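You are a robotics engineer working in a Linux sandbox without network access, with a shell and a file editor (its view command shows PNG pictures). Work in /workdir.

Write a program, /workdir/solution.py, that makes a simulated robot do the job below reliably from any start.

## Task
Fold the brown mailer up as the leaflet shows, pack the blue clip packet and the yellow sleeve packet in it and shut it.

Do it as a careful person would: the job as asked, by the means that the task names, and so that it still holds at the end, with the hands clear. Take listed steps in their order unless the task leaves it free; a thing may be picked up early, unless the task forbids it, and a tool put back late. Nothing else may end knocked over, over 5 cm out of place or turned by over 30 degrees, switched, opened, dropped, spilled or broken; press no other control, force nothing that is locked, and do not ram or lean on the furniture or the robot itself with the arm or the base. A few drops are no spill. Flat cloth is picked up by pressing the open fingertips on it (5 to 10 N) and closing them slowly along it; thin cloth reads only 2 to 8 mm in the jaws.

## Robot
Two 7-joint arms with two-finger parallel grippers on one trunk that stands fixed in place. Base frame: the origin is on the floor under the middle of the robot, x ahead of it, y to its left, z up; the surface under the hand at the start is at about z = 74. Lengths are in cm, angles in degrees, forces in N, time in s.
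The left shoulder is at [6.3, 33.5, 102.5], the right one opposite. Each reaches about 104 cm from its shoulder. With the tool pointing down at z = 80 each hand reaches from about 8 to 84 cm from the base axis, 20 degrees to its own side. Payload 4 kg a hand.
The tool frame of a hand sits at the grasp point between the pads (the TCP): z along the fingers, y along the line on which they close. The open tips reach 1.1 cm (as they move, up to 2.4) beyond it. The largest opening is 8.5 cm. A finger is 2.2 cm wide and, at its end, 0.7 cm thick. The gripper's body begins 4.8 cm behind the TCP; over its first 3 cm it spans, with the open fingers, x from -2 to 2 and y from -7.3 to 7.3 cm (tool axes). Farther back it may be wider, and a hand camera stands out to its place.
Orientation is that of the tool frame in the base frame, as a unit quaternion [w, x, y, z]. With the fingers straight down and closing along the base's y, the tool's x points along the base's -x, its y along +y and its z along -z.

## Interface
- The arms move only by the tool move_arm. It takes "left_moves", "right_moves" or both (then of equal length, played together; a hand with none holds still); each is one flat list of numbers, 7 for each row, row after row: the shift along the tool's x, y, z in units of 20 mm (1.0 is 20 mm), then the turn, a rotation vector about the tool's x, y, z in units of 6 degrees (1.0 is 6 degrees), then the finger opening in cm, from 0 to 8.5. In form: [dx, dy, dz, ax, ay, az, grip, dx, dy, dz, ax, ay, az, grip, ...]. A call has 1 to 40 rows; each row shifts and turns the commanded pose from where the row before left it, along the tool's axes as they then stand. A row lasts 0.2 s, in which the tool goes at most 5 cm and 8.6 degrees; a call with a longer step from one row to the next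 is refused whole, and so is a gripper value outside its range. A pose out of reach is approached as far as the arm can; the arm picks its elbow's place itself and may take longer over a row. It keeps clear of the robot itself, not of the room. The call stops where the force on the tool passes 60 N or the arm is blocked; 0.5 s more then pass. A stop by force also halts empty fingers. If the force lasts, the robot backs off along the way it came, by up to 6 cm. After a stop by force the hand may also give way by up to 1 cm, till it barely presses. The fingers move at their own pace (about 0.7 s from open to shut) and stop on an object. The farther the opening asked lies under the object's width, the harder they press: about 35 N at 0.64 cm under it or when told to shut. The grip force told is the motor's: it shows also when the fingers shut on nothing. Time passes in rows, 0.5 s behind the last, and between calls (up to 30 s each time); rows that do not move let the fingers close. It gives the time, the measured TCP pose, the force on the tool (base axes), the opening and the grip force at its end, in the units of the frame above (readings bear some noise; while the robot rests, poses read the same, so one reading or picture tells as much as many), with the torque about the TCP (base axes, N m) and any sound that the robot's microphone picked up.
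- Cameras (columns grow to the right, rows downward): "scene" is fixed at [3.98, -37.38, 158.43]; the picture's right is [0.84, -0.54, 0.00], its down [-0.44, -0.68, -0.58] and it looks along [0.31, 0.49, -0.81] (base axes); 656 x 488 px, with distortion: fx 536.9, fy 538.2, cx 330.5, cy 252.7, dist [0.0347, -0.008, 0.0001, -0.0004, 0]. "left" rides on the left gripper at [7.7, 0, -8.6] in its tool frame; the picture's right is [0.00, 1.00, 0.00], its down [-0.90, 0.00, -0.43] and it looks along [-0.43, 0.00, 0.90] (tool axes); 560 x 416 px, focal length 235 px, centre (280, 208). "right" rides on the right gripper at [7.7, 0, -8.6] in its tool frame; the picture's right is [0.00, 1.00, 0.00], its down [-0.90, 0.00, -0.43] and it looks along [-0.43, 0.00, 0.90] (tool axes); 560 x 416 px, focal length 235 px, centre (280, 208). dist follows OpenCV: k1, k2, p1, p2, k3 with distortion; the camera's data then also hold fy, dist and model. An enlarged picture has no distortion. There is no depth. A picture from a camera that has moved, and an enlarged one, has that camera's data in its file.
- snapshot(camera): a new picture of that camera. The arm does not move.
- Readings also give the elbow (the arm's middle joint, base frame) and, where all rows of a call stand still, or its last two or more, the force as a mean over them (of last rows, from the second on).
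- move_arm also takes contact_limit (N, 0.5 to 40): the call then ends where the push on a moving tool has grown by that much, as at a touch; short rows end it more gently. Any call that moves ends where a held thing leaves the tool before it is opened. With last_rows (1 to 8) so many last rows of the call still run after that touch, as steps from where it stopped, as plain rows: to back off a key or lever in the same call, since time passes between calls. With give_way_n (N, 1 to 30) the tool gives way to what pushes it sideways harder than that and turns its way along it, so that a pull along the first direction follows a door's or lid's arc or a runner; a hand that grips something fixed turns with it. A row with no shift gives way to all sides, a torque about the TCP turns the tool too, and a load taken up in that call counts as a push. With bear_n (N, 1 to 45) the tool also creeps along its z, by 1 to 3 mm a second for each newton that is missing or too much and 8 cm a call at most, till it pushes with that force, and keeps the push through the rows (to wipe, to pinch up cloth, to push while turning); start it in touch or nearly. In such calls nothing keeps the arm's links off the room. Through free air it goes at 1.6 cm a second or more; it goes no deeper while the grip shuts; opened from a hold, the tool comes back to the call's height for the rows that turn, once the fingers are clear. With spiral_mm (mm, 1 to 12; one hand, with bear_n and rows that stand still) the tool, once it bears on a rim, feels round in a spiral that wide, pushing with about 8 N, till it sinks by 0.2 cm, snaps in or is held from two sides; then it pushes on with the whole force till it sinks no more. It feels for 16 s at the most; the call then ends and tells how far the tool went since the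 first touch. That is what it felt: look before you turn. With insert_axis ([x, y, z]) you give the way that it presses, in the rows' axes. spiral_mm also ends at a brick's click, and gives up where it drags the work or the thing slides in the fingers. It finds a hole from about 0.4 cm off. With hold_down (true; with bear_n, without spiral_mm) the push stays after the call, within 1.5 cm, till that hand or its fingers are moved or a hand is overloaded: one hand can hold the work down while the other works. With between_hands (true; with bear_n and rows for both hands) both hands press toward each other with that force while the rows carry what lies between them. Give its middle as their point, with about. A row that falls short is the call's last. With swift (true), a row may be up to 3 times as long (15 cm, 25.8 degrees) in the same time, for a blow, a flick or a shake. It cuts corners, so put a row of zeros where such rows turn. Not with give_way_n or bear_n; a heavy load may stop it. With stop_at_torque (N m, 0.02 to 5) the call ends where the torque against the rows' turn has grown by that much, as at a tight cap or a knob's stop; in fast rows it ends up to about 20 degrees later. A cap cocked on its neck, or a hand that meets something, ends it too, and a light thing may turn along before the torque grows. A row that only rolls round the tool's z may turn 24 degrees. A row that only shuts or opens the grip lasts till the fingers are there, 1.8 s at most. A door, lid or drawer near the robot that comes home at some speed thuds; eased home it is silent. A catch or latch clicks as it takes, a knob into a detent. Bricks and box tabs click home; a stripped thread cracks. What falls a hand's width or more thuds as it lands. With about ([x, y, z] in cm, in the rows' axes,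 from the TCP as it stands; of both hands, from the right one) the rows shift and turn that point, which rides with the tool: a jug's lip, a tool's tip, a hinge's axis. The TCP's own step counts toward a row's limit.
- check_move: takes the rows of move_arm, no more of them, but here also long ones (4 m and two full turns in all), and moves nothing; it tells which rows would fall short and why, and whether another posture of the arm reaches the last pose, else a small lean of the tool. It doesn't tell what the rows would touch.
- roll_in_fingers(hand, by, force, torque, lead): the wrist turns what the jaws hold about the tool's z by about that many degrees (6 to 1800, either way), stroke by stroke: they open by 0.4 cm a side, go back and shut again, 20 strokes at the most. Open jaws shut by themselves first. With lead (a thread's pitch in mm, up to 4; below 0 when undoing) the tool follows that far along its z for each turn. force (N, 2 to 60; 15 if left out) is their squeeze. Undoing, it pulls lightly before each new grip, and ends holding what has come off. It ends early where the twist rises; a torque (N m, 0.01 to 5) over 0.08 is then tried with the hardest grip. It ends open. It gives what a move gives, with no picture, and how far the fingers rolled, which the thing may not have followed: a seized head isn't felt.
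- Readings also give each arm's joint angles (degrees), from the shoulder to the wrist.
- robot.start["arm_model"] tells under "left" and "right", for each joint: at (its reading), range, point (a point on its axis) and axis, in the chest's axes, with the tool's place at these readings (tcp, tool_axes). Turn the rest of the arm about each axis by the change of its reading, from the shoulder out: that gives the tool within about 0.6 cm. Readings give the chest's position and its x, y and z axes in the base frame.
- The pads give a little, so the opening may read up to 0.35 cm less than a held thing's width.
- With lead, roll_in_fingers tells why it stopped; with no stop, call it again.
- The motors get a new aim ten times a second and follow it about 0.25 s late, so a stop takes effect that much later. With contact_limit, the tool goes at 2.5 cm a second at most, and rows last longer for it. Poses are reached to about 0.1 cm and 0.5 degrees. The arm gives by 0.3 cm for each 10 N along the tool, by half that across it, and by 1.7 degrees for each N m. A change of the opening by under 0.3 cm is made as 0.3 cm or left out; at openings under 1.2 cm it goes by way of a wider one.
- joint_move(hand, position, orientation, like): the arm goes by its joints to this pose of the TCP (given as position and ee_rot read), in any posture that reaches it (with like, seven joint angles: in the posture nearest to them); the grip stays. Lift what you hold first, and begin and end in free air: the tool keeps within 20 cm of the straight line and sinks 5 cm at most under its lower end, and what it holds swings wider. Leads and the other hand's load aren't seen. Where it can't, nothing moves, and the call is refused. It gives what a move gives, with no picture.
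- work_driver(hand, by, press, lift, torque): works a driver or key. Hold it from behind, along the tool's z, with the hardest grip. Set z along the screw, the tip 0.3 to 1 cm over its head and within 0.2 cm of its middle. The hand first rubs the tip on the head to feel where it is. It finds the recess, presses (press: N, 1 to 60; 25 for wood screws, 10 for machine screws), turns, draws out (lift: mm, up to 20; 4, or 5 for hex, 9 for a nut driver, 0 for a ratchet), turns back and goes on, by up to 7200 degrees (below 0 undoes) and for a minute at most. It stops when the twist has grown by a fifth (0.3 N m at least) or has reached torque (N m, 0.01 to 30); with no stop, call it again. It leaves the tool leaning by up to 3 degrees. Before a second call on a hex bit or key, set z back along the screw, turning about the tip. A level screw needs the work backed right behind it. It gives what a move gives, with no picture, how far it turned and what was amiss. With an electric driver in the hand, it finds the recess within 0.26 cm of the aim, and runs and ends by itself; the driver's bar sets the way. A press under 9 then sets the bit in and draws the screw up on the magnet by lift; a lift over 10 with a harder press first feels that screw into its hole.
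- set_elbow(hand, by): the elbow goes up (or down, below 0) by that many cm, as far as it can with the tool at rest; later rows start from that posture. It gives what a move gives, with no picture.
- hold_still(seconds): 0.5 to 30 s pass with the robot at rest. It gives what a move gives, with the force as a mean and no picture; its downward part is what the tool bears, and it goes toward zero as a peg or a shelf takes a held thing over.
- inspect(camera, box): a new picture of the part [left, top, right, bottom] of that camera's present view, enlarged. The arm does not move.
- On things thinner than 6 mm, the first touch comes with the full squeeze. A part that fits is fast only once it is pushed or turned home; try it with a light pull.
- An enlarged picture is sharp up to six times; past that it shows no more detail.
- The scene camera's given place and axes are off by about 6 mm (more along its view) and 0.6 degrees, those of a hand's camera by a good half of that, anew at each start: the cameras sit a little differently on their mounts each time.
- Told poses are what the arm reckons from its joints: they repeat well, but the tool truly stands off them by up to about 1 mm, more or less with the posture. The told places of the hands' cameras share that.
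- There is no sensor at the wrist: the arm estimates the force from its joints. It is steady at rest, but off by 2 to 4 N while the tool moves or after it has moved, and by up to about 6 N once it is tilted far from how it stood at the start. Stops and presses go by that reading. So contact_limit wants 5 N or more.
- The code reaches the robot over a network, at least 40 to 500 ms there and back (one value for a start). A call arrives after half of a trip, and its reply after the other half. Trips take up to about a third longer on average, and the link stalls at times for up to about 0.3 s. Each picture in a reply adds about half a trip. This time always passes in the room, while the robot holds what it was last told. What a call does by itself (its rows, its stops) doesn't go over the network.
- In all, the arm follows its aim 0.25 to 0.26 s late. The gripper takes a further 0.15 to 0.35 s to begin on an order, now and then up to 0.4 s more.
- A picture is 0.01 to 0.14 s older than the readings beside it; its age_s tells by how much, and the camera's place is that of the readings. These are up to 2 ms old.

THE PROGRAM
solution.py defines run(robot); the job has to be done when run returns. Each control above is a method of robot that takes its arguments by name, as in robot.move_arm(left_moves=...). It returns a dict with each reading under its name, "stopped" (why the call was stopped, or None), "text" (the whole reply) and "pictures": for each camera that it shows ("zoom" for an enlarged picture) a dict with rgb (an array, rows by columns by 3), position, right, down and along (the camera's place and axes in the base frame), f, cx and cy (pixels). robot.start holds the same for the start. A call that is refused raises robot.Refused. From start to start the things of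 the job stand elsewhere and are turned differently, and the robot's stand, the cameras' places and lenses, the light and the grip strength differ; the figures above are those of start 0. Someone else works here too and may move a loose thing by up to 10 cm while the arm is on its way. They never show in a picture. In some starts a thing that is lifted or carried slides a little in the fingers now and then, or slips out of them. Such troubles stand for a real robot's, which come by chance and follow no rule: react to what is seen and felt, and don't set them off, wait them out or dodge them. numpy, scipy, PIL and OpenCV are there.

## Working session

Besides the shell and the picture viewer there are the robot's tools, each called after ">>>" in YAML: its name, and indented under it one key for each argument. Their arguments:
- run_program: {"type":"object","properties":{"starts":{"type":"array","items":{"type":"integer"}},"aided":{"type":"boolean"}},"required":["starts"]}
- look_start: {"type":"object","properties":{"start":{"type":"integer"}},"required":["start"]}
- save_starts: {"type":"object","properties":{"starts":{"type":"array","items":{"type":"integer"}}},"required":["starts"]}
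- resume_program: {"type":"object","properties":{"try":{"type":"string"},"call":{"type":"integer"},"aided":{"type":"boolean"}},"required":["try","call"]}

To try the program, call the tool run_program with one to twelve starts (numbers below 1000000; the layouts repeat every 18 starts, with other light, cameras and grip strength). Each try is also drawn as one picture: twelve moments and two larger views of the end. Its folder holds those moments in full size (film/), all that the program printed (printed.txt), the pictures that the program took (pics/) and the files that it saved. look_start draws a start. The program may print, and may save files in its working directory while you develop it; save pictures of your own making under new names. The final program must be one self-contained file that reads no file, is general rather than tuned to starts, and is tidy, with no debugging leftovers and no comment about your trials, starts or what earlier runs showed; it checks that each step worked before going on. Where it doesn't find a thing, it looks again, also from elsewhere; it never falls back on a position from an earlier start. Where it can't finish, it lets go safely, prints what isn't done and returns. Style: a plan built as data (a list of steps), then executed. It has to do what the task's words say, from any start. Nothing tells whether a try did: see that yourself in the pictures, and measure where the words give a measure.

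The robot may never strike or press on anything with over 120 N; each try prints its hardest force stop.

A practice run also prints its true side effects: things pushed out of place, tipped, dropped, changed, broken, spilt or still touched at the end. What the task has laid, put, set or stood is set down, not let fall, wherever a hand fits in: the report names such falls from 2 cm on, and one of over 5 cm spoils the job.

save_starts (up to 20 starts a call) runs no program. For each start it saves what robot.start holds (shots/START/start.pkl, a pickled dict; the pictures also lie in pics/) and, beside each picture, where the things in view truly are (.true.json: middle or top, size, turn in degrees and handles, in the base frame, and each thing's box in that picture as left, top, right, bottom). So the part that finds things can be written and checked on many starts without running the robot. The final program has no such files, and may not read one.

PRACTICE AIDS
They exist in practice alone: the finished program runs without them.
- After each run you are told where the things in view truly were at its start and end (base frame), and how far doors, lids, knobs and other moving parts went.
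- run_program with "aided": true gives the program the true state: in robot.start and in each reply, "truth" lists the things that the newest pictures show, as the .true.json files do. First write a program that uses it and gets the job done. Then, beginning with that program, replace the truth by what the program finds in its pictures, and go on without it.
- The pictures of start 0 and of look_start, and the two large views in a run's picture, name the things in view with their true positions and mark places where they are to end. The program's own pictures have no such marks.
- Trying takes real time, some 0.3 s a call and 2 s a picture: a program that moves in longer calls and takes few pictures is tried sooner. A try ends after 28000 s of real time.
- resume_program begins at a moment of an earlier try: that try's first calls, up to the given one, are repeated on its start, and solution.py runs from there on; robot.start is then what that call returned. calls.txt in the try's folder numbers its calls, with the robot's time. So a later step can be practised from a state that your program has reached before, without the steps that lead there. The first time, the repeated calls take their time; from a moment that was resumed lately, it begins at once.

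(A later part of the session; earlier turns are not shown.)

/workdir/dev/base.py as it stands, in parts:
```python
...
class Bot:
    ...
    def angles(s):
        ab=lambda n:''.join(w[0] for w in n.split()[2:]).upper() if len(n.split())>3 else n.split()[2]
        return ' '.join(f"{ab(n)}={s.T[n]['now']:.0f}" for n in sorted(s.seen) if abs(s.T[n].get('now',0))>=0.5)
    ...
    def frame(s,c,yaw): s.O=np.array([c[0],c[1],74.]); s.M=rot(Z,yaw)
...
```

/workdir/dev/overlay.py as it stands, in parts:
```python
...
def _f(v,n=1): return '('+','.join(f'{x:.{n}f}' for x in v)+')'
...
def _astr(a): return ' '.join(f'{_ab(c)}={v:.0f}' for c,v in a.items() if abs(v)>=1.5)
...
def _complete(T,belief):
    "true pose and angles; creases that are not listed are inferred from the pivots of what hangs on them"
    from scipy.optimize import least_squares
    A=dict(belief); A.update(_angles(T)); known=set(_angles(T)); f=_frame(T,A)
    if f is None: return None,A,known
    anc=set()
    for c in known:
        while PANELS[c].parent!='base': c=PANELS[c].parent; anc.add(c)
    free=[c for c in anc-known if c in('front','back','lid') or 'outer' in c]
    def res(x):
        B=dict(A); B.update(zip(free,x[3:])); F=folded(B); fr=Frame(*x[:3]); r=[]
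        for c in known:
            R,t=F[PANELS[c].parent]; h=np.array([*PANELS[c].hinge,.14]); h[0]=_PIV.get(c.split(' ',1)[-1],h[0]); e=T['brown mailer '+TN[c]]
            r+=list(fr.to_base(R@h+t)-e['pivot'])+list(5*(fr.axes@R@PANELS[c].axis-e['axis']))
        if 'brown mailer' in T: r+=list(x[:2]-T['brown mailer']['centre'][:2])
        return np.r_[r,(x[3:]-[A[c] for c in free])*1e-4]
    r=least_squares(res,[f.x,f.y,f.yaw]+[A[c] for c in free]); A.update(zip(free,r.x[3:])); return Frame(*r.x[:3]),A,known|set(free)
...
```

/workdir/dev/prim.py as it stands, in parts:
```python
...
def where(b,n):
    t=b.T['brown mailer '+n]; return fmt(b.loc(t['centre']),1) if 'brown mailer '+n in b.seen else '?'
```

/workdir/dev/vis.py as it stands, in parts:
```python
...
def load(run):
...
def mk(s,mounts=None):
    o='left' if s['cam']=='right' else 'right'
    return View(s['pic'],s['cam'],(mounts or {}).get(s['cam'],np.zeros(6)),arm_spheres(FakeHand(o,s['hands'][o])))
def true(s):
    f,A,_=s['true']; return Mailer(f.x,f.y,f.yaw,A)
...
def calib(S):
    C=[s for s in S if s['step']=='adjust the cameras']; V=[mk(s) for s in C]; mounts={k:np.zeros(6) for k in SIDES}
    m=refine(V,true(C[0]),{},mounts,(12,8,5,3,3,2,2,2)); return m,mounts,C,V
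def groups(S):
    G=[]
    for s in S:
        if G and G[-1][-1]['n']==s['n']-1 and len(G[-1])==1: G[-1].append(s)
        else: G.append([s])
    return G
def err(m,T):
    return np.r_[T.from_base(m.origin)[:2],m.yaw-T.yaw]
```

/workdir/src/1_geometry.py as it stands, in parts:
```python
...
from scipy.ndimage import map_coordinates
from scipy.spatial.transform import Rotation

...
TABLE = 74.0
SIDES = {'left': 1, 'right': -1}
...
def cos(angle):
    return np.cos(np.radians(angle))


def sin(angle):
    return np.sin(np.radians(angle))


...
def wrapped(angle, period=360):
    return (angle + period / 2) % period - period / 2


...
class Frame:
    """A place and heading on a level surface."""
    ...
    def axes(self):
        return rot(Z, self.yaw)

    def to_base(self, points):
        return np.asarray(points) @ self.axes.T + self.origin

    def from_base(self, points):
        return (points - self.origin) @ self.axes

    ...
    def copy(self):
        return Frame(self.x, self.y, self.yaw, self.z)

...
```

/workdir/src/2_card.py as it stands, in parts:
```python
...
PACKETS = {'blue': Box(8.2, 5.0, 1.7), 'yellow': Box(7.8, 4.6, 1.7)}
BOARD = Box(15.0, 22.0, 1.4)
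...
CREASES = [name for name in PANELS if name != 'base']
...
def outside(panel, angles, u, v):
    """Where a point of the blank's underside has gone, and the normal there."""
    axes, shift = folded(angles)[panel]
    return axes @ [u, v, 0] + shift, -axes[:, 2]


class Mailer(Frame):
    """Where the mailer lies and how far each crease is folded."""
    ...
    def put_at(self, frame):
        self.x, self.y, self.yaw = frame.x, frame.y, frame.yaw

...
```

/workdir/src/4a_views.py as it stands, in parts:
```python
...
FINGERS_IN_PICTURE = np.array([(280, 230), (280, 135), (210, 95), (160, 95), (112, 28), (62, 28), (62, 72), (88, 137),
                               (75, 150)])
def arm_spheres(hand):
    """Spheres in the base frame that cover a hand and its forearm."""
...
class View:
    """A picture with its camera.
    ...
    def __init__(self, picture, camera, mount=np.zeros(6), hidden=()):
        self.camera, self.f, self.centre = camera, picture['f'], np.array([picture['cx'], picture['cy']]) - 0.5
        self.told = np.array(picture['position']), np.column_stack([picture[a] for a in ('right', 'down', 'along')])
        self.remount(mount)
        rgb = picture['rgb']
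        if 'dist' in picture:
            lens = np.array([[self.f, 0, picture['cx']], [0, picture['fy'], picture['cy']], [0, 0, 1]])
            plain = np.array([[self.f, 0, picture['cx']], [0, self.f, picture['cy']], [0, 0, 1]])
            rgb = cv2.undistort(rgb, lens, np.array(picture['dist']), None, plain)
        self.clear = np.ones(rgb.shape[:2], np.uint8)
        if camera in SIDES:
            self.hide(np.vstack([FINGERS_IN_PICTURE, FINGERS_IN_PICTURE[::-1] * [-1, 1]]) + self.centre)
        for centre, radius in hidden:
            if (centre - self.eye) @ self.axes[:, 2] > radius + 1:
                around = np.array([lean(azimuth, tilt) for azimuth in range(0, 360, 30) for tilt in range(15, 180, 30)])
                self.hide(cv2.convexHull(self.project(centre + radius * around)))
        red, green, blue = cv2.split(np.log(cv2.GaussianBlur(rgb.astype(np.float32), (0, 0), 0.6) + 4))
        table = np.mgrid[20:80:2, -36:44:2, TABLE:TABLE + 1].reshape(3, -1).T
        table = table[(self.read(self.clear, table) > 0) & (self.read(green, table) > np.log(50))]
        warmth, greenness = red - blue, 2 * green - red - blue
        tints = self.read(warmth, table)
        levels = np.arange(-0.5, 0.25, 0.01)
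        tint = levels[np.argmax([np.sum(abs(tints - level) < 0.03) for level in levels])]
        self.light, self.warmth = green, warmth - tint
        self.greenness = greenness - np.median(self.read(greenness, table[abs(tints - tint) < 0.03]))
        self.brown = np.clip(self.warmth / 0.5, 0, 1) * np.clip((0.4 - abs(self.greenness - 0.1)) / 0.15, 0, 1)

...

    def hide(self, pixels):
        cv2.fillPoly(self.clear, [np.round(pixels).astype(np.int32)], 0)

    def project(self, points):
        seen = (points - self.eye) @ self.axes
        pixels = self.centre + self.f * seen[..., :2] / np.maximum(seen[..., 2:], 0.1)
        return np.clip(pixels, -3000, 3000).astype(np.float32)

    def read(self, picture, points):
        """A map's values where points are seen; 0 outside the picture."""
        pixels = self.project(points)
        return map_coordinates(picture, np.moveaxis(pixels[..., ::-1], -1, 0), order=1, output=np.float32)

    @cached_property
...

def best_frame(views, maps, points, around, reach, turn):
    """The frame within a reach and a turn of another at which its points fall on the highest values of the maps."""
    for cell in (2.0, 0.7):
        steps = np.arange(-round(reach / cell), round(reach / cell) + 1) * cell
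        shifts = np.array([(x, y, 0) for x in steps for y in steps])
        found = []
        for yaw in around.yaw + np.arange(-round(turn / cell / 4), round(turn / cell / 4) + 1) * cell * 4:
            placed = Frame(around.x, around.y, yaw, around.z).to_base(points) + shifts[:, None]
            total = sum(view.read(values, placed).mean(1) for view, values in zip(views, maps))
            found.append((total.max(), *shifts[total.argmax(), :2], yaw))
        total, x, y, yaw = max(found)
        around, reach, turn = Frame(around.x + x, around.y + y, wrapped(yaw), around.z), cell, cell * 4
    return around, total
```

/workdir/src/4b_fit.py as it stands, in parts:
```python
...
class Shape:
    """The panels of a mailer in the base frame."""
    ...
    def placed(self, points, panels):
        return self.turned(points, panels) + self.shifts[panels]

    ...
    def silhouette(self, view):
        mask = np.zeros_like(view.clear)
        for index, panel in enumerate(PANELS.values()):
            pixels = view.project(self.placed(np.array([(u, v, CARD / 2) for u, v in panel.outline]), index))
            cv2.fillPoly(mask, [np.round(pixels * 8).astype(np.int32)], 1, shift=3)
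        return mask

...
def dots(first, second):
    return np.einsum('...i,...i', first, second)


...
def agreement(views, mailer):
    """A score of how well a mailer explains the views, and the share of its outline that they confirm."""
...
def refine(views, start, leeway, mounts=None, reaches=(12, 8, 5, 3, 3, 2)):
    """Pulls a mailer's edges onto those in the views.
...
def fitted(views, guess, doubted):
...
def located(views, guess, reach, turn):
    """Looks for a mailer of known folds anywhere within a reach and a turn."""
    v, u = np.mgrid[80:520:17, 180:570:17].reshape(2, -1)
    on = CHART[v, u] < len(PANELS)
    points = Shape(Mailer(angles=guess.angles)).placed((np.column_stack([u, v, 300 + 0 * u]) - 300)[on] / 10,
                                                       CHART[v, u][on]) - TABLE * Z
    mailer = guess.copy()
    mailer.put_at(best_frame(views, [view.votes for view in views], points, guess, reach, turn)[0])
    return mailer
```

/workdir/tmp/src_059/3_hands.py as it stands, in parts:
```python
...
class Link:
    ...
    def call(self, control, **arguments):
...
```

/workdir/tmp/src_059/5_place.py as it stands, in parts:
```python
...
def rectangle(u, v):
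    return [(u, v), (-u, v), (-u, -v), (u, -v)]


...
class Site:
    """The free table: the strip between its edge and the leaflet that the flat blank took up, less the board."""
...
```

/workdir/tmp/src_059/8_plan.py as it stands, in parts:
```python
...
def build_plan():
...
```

View /workdir/tmp/m.png

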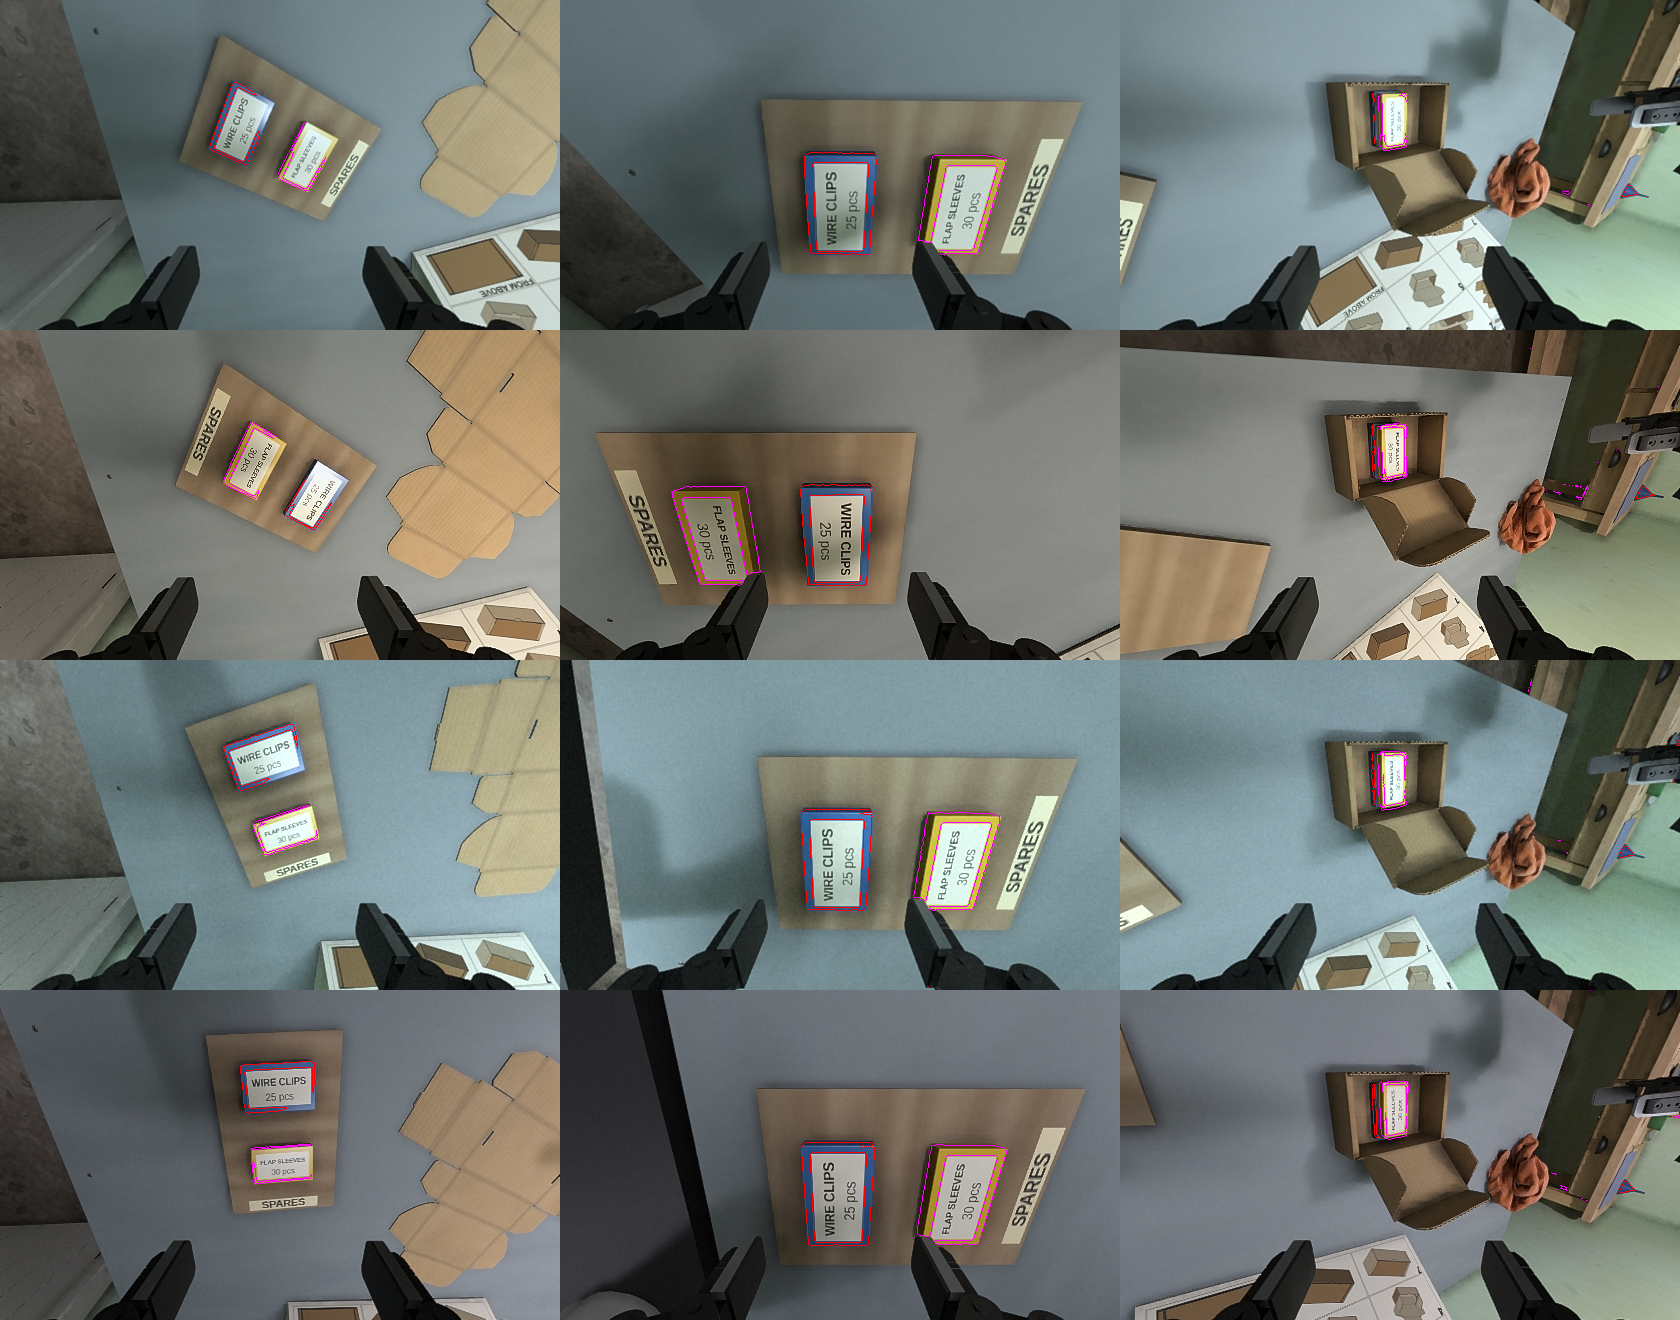

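```bash
cd /workdir; cat > src/4c_eyes.py <<'E'


# ---------------------------------------------------------------------------------------------------
# Fitting the packets and their board to pictures

COMPASS = np.array([(cos(angle), sin(angle)) for angle in range(0, 360, 15)])


def corners(box):
    return np.array([(u, v, z) for z in (0, box.height) for u, v in rectangle(box.length / 2, box.width / 2)])


def coloured(view, colour):
    """The pixels that have a packet's colour, specks aside."""
    mask = (view.warmth < -0.28 if colour == 'blue'
            else (view.warmth > 0.5) & (view.greenness > 0.22 + 0.25 * view.warmth))
    mask = cv2.morphologyEx(mask.astype(np.uint8) * view.clear, cv2.MORPH_OPEN, np.ones((2, 2), np.uint8), anchor=(0, 0))
    return np.argwhere(mask)[:, ::-1]


def fit_corners(view, pixels, placed, guesses):
    """Fits the outline of a box to coloured pixels. Glare may take pixels away, but none may lie outside."""
    extremes = pixels[(pixels @ COMPASS.T).argmax(0)]
    free = map_coordinates(view.clear, (extremes + 3 * COMPASS).T[::-1], order=0) > 0

    def misses(numbers):
        excess = (view.project(placed(numbers)) @ COMPASS.T).max(0) - dots(extremes, COMPASS) - 0.5
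        return np.where(excess > 0, free * np.log1p(abs(excess)), excess)

    best = min((least_squares(misses, guess) for guess in guesses), key=lambda fit: fit.cost)
    return best.x, np.sqrt(2 * best.cost / len(COMPASS)) if free.mean() > 0.6 else np.inf


def packet_in(view, colour, support):
    """Where a packet lies, if the view shows it. `support` gives the height of what is under a place."""
    pixels = coloured(view, colour)
    places = view.on_level(pixels, TABLE + 2.5)
    on_table = (abs(places[:, 0] - 48) < 38) & (abs(places[:, 1]) < 52)
    if on_table.sum() < 40:
        return None
    middle = np.median(places[on_table], axis=0)
    pixels = pixels[np.linalg.norm(places - middle, axis=1) < 9.5]
    if len(pixels) < 40:
        return None
    level, guesses = support(middle), [(*middle[:2], yaw) for yaw in (0, 45, 90, 135)]
    numbers, misfit = fit_corners(view, pixels, lambda at: Frame(*at, level).to_base(corners(PACKETS[colour])), guesses)
    return Frame(*numbers, level) if misfit < 2.5 else None


def board_in(view, near, mailer):
    votes = np.where(view.votes > 0, view.votes, -1.0 * (abs(view.warmth) < 0.1) * view.clear)
    votes[Shape(mailer).silhouette(view) > 0] = -1
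    points = np.mgrid[-1:1:11j, -1:1:15j, 1:2].reshape(3, -1).T * [BOARD.length / 2, BOARD.width / 2, BOARD.height]
    board, share = best_frame([view], [votes], points, Frame(near.x, near.y), 14, 90)
    return board if share > 0.4 else None


# ---------------------------------------------------------------------------------------------------
# The cameras

class Eyes:
    """Takes pictures and keeps the mailer up to date with them."""

    def __init__(self, link, hands, mailer, site):
        self.link, self.hands, self.mailer, self.site = link, hands, mailer, site
        self.mounts = {side: np.zeros(6) for side in SIDES}
        self.last_angles = dict(mailer.angles)
        self.views = []

    def view(self, camera):
        picture = self.link.call('snapshot', camera=camera)['pictures'][camera]
        hidden = [sphere for side, hand in self.hands.items() if side != camera for sphere in arm_spheres(hand)]
        return View(picture, camera, self.mounts.get(camera, np.zeros(6)), hidden)

    def view_of_mailer(self, camera):
        view = self.view(camera)
        if self.site.board:
            view.disregard(self.site.board.to_base(corners(BOARD._replace(length=17, width=24, height=2.5))))
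        return view

    def adopt(self, mailer):
        self.mailer.put_at(mailer)
        self.mailer.angles.update(mailer.angles)
        self.last_angles = dict(mailer.angles)

    def search(self, cameras):
        """Looks for the mailer all over the table. Tells whether it was found."""
        views = [self.view_of_mailer(camera) for camera in cameras]
        mailer = refine(views, located(views, Mailer(45, 14, 0, self.last_angles), 28, 180), {})
        found = agreement(views, mailer)[1] > 0.6
        if found:
            self.mailer.put_at(mailer)
        return found

    def track(self, cameras, doubted=()):
        """Fits the mailer to new pictures, casting wider if they don't bear out what is expected of it."""
        views = self.views = [self.view_of_mailer(camera) for camera in cameras]
        expected, unchanged = self.mailer.copy(), self.mailer.copy(self.last_angles)
        fits = []

        def best():
            return max(fits, key=lambda fit: fit[0])

        for guess, moved, creases in ((expected, False, doubted), (unchanged, False, doubted), (expected, True, doubted),
                                      (unchanged, True, doubted), (None, False, CREASES)):
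            guess = located(views, guess, 14, 45) if moved else guess or best()[2]
            mailer = fitted(views, guess, creases)
            fits.append((*agreement(views, mailer), mailer))
            if best()[1] > 0.82:
                break
        _, share, mailer = best()
        if share > 0.65:
            self.adopt(mailer)
        return share > 0.65

    def calibrate(self, views):
        """Finds how the hand cameras sit on their mounts from views of the flat blank. Tells whether they agree."""
        mounts = dict(self.mounts)
        mailer = refine(views, self.mailer, {}, mounts, reaches=(12, 8, 5, 3, 3, 2, 2, 2))
        agreed = all(agreement([view], mailer)[1] > 0.82 for view in views)
        if agreed:
            self.mounts = mounts
            self.adopt(mailer)
        return agreed

    def shows_in_tray(self, colour):
        """Whether the last pictures show a packet's colour through the opening of the tray."""
        area = 0
        for view in self.views:
            places = view.on_level(coloured(view, colour), TABLE + 6)
            inside = np.all(abs(self.mailer.from_base(places)[:, :2]) < [5.2, 8.2], axis=1)
            area += np.sum((np.linalg.norm(places[inside] - view.eye, axis=1) / view.f) ** 2)
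        return area > 4
E
python3 - <<'E'
p='/workdir/src/4a_views.py'; s=open(p).read()
s=s.replace('''                self.hide(cv2.convexHull(self.project(centre + radius * around)))
''','''                self.disregard(centre + radius * around)
''')
s=s.replace('''            self.hide(np.vstack([FINGERS_IN_PICTURE, FINGERS_IN_PICTURE[::-1] * [-1, 1]]) + self.centre)
''','''            fingers = np.vstack([FINGERS_IN_PICTURE, FINGERS_IN_PICTURE[::-1] * [-1, 1]]) + self.centre
            cv2.fillPoly(self.clear, [fingers.astype(np.int32)], 0)
''')
s=s.replace('''    def hide(self, pixels):
        cv2.fillPoly(self.clear, [np.round(pixels).astype(np.int32)], 0)
''','''    def disregard(self, points):
        cv2.fillPoly(self.clear, [cv2.convexHull(np.round(self.project(points)).astype(np.int32))], 0)
''')
s=s.replace('''        return np.clip(pixels, -3000, 3000).astype(np.float32)
''','''        return np.clip(pixels, -3000, 3000)

    def on_level(self, pixels, height):
        """Where the rays of pixels meet a level plane."""
        rays = np.column_stack([pixels - self.centre, np.full(len(pixels), self.f)]) @ self.axes.T
        return self.eye + rays * (height - self.eye[2]) / np.minimum(rays[:, 2:], -1e-3)
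''')
s=s.replace("for cell in (2.0, 0.7):","for cell in (2.0, 0.7, 0.25):")
open(p,'w').write(s)
p='/workdir/src/1_geometry.py'; s=open(p).read()
s=s.replace('from scipy.spatial','from scipy.optimize import least_squares\nfrom scipy.spatial'); open(p,'w').write(s)
E
cat > tmp/c8.py <<'E'
exec(open('/workdir/dev/vis.py').read())
import time
N={'blue':'blue clip packet','yellow':'yellow sleeve packet'}
def e2(f,t): return 'None' if f is None else _f([f.x-t['centre'][0],f.y-t['centre'][1],wrapped(f.yaw-t['yaw'],180)],2)
for st in (18,19,20,23,25,27,34,29):
    S=load(f'059_start{st}'); m,mounts,C,V=calib(S); P=[g[0] for g in groups(S) if 'pack ' in g[0]['step'] and len(g)==1]; TT={}
    for s in S[:8]: TT.update(s['truth'])
    v=mk(S[2]); t=time.time(); pk={c:packet_in(v,c,lambda p:75.4) for c in N}
    print(st,*[e2(pk[c],TT[N[c]]) for c in N],'board',e2(board_in(v,pk['blue'],true(S[0])),TT['spares work board']),round(time.time()-t,1),end=' | ')
    for s in P:
        c=s['step'].split()[2]; print(c,e2(packet_in(mk(s,mounts),c,lambda p:75.4),s['truth'][N[c]]),end=' ')
    for g in groups(S):
        if len(g)==2 and ('pack ' in g[0]['step'] or 'right wing' in g[0]['step'] or 'shut' in g[0]['step']):
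            e=Eyes(None,None,true(g[0]),None); e.views=[mk(s,mounts) for s in g]; print(*[int(e.shows_in_tray(c)) for c in N],sep='',end=' ')
    print()
E
python3 tmp/c8.py
```

```text
18 (-0.02,0.19,-0.44) (2.20,-0.42,72.52) board (0.13,0.44,-1.00) 0.1 | 
19 (-0.49,-0.49,-19.37) (-0.21,-0.33,0.99) board (0.51,-0.19,0.80) 0.1 | blue (-0.03,0.01,-0.99) yellow (-0.07,-0.04,-0.63) 00 10 11 00 
20 (-0.15,-0.07,-0.84) (0.77,-0.58,-0.62) board None 0.1 | blue (-0.06,0.01,0.37) yellow (-0.15,-0.04,0.62) 00 10 11 00 Traceback (most recent call last):
  File "/workdir/tmp/c8.py", line 9, in <module>
    print(st,*[e2(pk[c],TT[N[c]]) for c in N],'board',e2(board_in(v,pk['blue'],true(S[0])),TT['spares work board']),round(time.time()-t,1),end=' | ')
                                                         ~~~~~~~~^^^^^^^^^^^^^^^^^^^^^^^^^
  File "sol", line 730, in board_in
AttributeError: 'NoneType' object has no attribute 'x'
```

```bash
cd /workdir; python3 - <<'E'
p='/workdir/src/4a_views.py'; s=open(p).read()
s=s.replace('''def best_frame(views, maps, points, around, reach, turn):
    """The frame within a reach and a turn of another at which its points fall on the highest values of the maps."""''','''def best_frame(views, maps, points, weights, around, reach, turn):
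    """The frame, within a reach and a turn of another, whose weighted points gather the most from the maps."""''')
s=s.replace("view.read(values, placed).mean(1) for","view.read(values, placed) @ weights / len(points) for")
open(p,'w').write(s)
p='/workdir/src/4b_fit.py'; s=open(p).read()
s=s.replace('''    mailer = guess.copy()
    mailer.put_at(best_frame(views, [view.votes for view in views], points, guess, reach, turn)[0])
    return mailer
''','''    frame, _ = best_frame(views, [view.votes for view in views], points, np.ones(len(points)), guess, reach, turn)
    return Mailer(frame.x, frame.y, frame.yaw, guess.angles)
''')
open(p,'w').write(s)
p='/workdir/src/4c_eyes.py'; s=open(p).read()
a=s.index('def packet_in'); b=s.index('# ----',a)
s=s[:a]+'''def packet_in(view, colour, support):
    """Where a packet lies, if the view shows it, and whether its outline fits well.

    `support` gives the height of what is under a place.
    """
    pixels = coloured(view, colour)
    places = view.on_level(pixels, TABLE + 2.5)
    on_table = (abs(places[:, 0] - 48) < 38) & (abs(places[:, 1]) < 52)
    middle = np.median(places[on_table], axis=0) if on_table.any() else np.full(3, np.inf)
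    pixels = pixels[np.linalg.norm(places - middle, axis=1) < 9.5]
    if len(pixels) < 40:
        return None, False
    level, guesses = support(middle), [(*middle[:2], yaw) for yaw in (0, 45, 90, 135)]
    numbers, misfit = fit_corners(view, pixels, lambda at: Frame(*at, level).to_base(corners(PACKETS[colour])), guesses)
    return Frame(*numbers, level), misfit < 1.5


def board_in(view, near, mailer):
    """The board is a patch of its own size that differs from the table all round it."""
    differs = np.clip((abs(view.warmth) - 0.15) / 0.1, -1, 1) * view.clear * (1 - Shape(mailer).silhouette(view))
    grid = np.mgrid[-9.5:10:1.0, -13:14:1.0, BOARD.height:BOARD.height + 1].reshape(3, -1).T
    inside = np.all(abs(grid[:, :2]) < [BOARD.length / 2 + 0.1, BOARD.width / 2 + 0.1], axis=1)
    board, share = best_frame([view], [differs], grid, np.where(inside, 1, -1), Frame(near.x, near.y), 14, 90)
    return board if share > 0.55 else None


'''+s[b:]
open(p,'w').write(s)
E
sed -i "s/def e2(f,t): return/def e2(f,t):\n    x=''\n    if isinstance(f,tuple): f,ok=f; x='' if ok else '?'\n    return x+e3(f,t)\ndef e3(f,t): return/; s/pk\['blue'\],true/(pk['blue'][0] or pk['yellow'][0]),true/" tmp/c8.py; python3 tmp/c8.py
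```

```text
18 (-0.02,0.19,-0.44) ?(2.20,-0.42,72.52) board (0.23,0.49,0.00) 0.3 | 
19 ?(-0.49,-0.49,-19.37) (-0.21,-0.33,0.99) board (-0.19,-0.19,0.00) 0.2 | blue (-0.03,0.01,-0.99) yellow (-0.07,-0.04,-0.63) 00 10 11 00 
20 (-0.15,-0.07,-0.84) ?(0.77,-0.58,-0.62) board (-0.20,0.18,-1.40) 0.3 | blue (-0.06,0.01,0.37) yellow (-0.15,-0.04,0.62) 00 10 11 00 
23 ?(-0.59,0.01,11.72) (-0.22,-0.31,-0.77) board (-0.04,-0.34,1.00) 0.3 | blue (-0.01,-0.10,1.23) yellow (-0.15,-0.10,1.75) 00 10 11 00 
25 ?(1.32,-1.41,-17.95) ?(0.06,-0.36,0.03) board (0.27,0.04,2.60) 0.3 | blue (0.02,-0.20,-0.50) yellow (-0.06,-0.20,-0.41) 00 10 11 00 
27 (-0.24,-0.50,-4.58) (-0.26,-0.63,-4.25) board (0.56,-0.55,-0.80) 0.2 | blue (-0.07,-0.06,0.15) yellow (-0.09,-0.12,-0.19) 00 10 11 00 
34 (-0.13,-0.24,-0.23) (0.01,-0.27,-0.37) board (0.12,-0.09,-0.80) 0.2 | blue (-0.11,0.00,0.68) yellow (-0.14,-0.07,0.72) 00 10 11 00 
29 (0.13,-0.73,1.74) ?(1.95,-3.31,19.72) board (0.68,-0.83,-0.60) 0.2 | blue (-0.07,-0.09,-0.25) yellow (-0.05,-0.16,0.56) 00 10 11 00 
```

```bash
cd /workdir; cat > tmp/c9.py <<'E'
exec(open('/workdir/dev/vis.py').read())
import time
plan={}
def reg(st):
    plan[st.name[:22]]=st.creases
    for n in st.needs: reg(n)
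for st in build_plan(): reg(st)
rng=np.random.default_rng(int(sys.argv[1]))
def run(g,mounts,belief,last,doubted,board):
    site=Site(); site.board=board; e=Eyes(None,None,belief,site); e.last_angles=dict(last); it=iter(g); e.view=lambda c:mk(next(it),mounts)
    t=time.time(); ok=e.track([s['cam'] for s in g],doubted); return ok,time.time()-t
for st in map(int,sys.argv[2:]):
    S=load(f'059_start{st}'); m,mounts,C,V=calib(S); TT={}
    for s in S[:8]: TT.update(s['truth'])
    b=TT['spares work board']; board=Frame(*b['centre'][:2],b['yaw']); G=[g for g in groups(S) if g[0]['n']>C[-3]['n'] and not(len(g)==1 and 'pack ' in g[0]['step'])]
    prev=G[0]; times=[]
    for g in G[1:]:
        name=g[0]['step'][:22]; d=plan[name] if len(g)==2 else (); T=true(g[0]); P=true(prev[0]); tests=[]
        moved=T.copy(); a=rng.random()*360; moved.x+=9*cos(a); moved.y+=9*sin(a); moved.yaw+=rng.uniform(-20,20)
        tests.append(('moved',g,moved,T.angles,T))
        if d:
            tests+=[('fine',g,T.copy(),P.angles,T),('failed',prev,P.copy(T.angles),P.angles,P),('surprise',g,T.copy(P.angles),P.angles,T)]
        for k,gg,bel,last,tr in tests:
            ok,t=run(gg,mounts,bel,last,d,board); e=err(bel,tr); times.append((k,t))
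            bad={c:bel.angles[c]-tr.angles[c] for c in CREASES if abs(bel.angles[c]-tr.angles[c])>(12 if 'ear' in c or 'top' in c or 'inner' in c else 4)}
            if not ok or abs(e[:2]).max()>.3 or abs(e[2])>.8 or bad: print(st,name,len(gg),k,ok,_f(e),_astr(bad),f'{t:.1f}s')
        if len(g)==2: prev=g
    print(st,{k:round(np.mean([t for a,t in times if a==k]),1) for k,_ in times})
E
(OMP_NUM_THREADS=1 python3 tmp/c9.py 0 19 23 > tmp/o1 2>&1 &  OMP_NUM_THREADS=1 python3 tmp/c9.py 1 20 25 > tmp/o2 2>&1; wait); cat tmp/o1 tmp/o2
```

```text
Traceback (most recent call last):
  File "/workdir/tmp/c9.py", line 7, in <module>
    for st in build_plan(): reg(st)
              ~~~~~~~~~~^^
  File "sol", line 1624, in build_plan
AttributeError: type object 'DEV' has no attribute 'i'
Traceback (most recent call last):
  File "/workdir/tmp/c9.py", line 7, in <module>
    for st in build_plan(): reg(st)
              ~~~~~~~~~~^^
  File "sol", line 1624, in build_plan
AttributeError: type object 'DEV' has no attribute 'i'
```

```bash
cd /workdir; sed -i 's/in build_plan()/in _plan()/' tmp/c9.py; export OMP_NUM_THREADS=1; (python3 tmp/c9.py 0 19 23 > tmp/o1 2>&1 &  python3 tmp/c9.py 1 20 25 > tmp/o2 2>&1; wait); cat tmp/o1 tmp/o2
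```

```text
19 raise the front wall 2 failed True (0.1,0.1,0.1) lfe=-23 rfe=-23 0.4s
19 raise the front wall 2 surprise True (0.1,0.1,0.0) lfe=23 rfe=23 0.4s
19 raise the back wall 1 moved False (2.7,-8.6,16.5)  2.3s
19 raise the back wall 2 failed True (0.1,0.1,0.0) lbe=-42 rbe=-42 0.5s
19 raise the back wall 2 surprise True (0.1,0.1,-0.0) lbe=42 rbe=42 0.5s
19 fold the left ears in 1 moved False (2.7,-8.6,-19.9)  2.6s
19 set the walls upright 1 moved False (-1.9,8.8,-3.1)  2.4s
19 roll the right side in 1 moved False (-5.2,-7.4,5.9)  2.6s
19 roll the right side in 2 surprise True (0.1,0.1,-0.1) ro=29 rt=-95 ri=-86 0.7s
19 roll the left side in 1 moved False (8.9,-1.2,19.2)  2.5s
19 roll the left side in 2 surprise True (0.1,0.1,-0.1) lo=26 lt=-91 li=-82 0.7s
19 fold the left wing 1 moved False (-4.3,-7.9,-4.4)  2.7s
19 fold the flap 1 moved False (-9.0,-0.4,-7.6)  2.8s
19 fold the right wing 1 moved False (7.8,-4.5,-5.7)  3.1s
19 shut the lid 2 moved True (0.1,0.1,-0.1) FL=35 2.4s
19 shut the lid 2 fine True (0.1,0.1,-0.1) FL=35 0.8s
19 shut the lid 2 surprise True (0.1,0.1,-0.1) FL=37 0.7s
19 {'moved': np.float64(1.7), 'fine': np.float64(0.4), 'failed': np.float64(0.5), 'surprise': np.float64(0.6)}
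23 raise the front wall 2 failed True (-0.1,0.1,0.0) lfe=-23 rfe=-23 0.4s
23 raise the front wall 2 surprise True (-0.1,0.1,0.0) lfe=23 rfe=23 0.4s
23 raise the back wall 2 failed True (-0.1,0.1,-0.0) lbe=-41 rbe=-41 0.6s
23 raise the back wall 2 surprise True (-0.1,0.1,-0.1) lbe=42 rbe=41 0.5s
23 fold the left ears in 1 moved False (-6.8,5.9,-12.1)  1.9s
23 set the walls upright 1 moved False (-5.2,7.4,-15.8)  2.6s
23 roll the right side in 1 moved False (-7.9,4.3,18.2)  2.6s
23 roll the right side in 2 surprise True (-0.1,0.0,-0.0) ro=29 rt=-94 ri=-86 0.6s
23 roll the left side in 1 moved False (-7.3,-5.3,19.8)  1.7s
23 roll the left side in 2 surprise True (-0.1,0.1,0.1) lo=25 lt=-90 li=-82 0.6s
23 fold the left wing 1 moved False (-0.7,-9.0,-0.1)  2.7s
23 shut the lid 2 moved True (-0.1,0.0,0.0) FL=37 2.2s
23 shut the lid 2 fine True (-0.1,0.0,0.0) FL=37 0.5s
23 shut the lid 2 surprise True (-0.1,0.0,0.0) LI=34 FL=-53 0.7s
23 {'moved': np.float64(1.3), 'fine': np.float64(0.4), 'failed': np.float64(0.6), 'surprise': np.float64(0.6)}
20 raise the front wall 2 failed True (-0.1,0.1,0.0) lfe=-24 rfe=-24 0.4s
20 raise the front wall 2 surprise True (-0.1,0.1,0.0) lfe=24 rfe=24 0.5s
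20 raise the back wall 1 moved False (-2.5,8.7,-3.1)  2.5s
20 raise the back wall 2 surprise True (-0.1,0.1,-0.1) lbe=42 rbe=42 0.5s
20 fold the left ears in 1 moved False (-0.7,-9.0,1.5)  1.9s
20 set the walls upright 1 moved False (3.4,8.3,-9.5)  1.7s
20 roll the right side in 2 surprise True (-0.1,0.1,-0.1) ro=29 rt=-95 ri=-87 0.6s
20 roll the left side in 2 failed True (-0.1,0.1,-0.1) lo=-6 lt=20 0.6s
20 roll the left side in 2 surprise True (-0.1,0.2,0.0) lo=26 lt=-91 li=-83 0.6s
20 fold the right wing 1 moved False (-8.4,3.2,-17.5)  2.6s
20 shut the lid 2 moved True (-0.0,-0.1,0.1) FL=-8 1.8s
20 shut the lid 2 fine True (-0.0,-0.1,0.1) FL=-8 0.7s
20 {'moved': np.float64(1.2), 'fine': np.float64(0.4), 'failed': np.float64(0.6), 'surprise': np.float64(0.5)}
25 raise the front wall 2 failed True (0.0,-0.1,0.1) lfe=-29 rfe=-29 0.4s
25 raise the front wall 2 surprise True (0.0,-0.1,0.0) lfe=29 rfe=29 0.5s
25 raise the back wall 1 moved False (3.1,-8.4,14.5)  1.8s
25 raise the back wall 2 surprise True (0.0,-0.1,0.1) lbe=41 rbe=40 0.5s
25 fold the left ears in 1 moved False (-5.2,-7.3,8.8)  2.5s
25 set the walls upright 1 moved False (5.0,7.5,-0.7)  2.4s
25 roll the right side in 1 moved False (-7.5,-4.9,-19.0)  1.9s
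25 roll the right side in 2 failed True (0.0,-0.1,0.1) ri=-12 0.6s
25 roll the right side in 2 surprise True (-0.0,-0.1,-0.1) ro=31 rt=-97 ri=-88 0.7s
25 roll the left side in 1 moved False (4.4,-7.9,15.4)  1.8s
25 roll the left side in 2 surprise True (0.1,-0.1,-0.1) lo=25 lt=-91 li=-81 0.6s
25 fold the left wing 1 moved False (1.3,-8.9,-11.5)  2.6s
25 fold the flap 1 moved False (4.3,-7.9,-13.4)  2.7s
25 fold the right wing 1 moved False (-3.0,-8.5,-12.9)  1.9s
25 shut the lid 2 moved True (0.1,-0.1,-0.1) FL=36 1.6s
25 shut the lid 2 fine True (0.1,-0.1,-0.1) FL=37 0.5s
25 shut the lid 2 surprise True (0.1,-0.1,-0.1) FL=32 0.5s
25 {'moved': np.float64(1.5), 'fine': np.float64(0.4), 'failed': np.float64(0.6), 'surprise': np.float64(0.5)}
```

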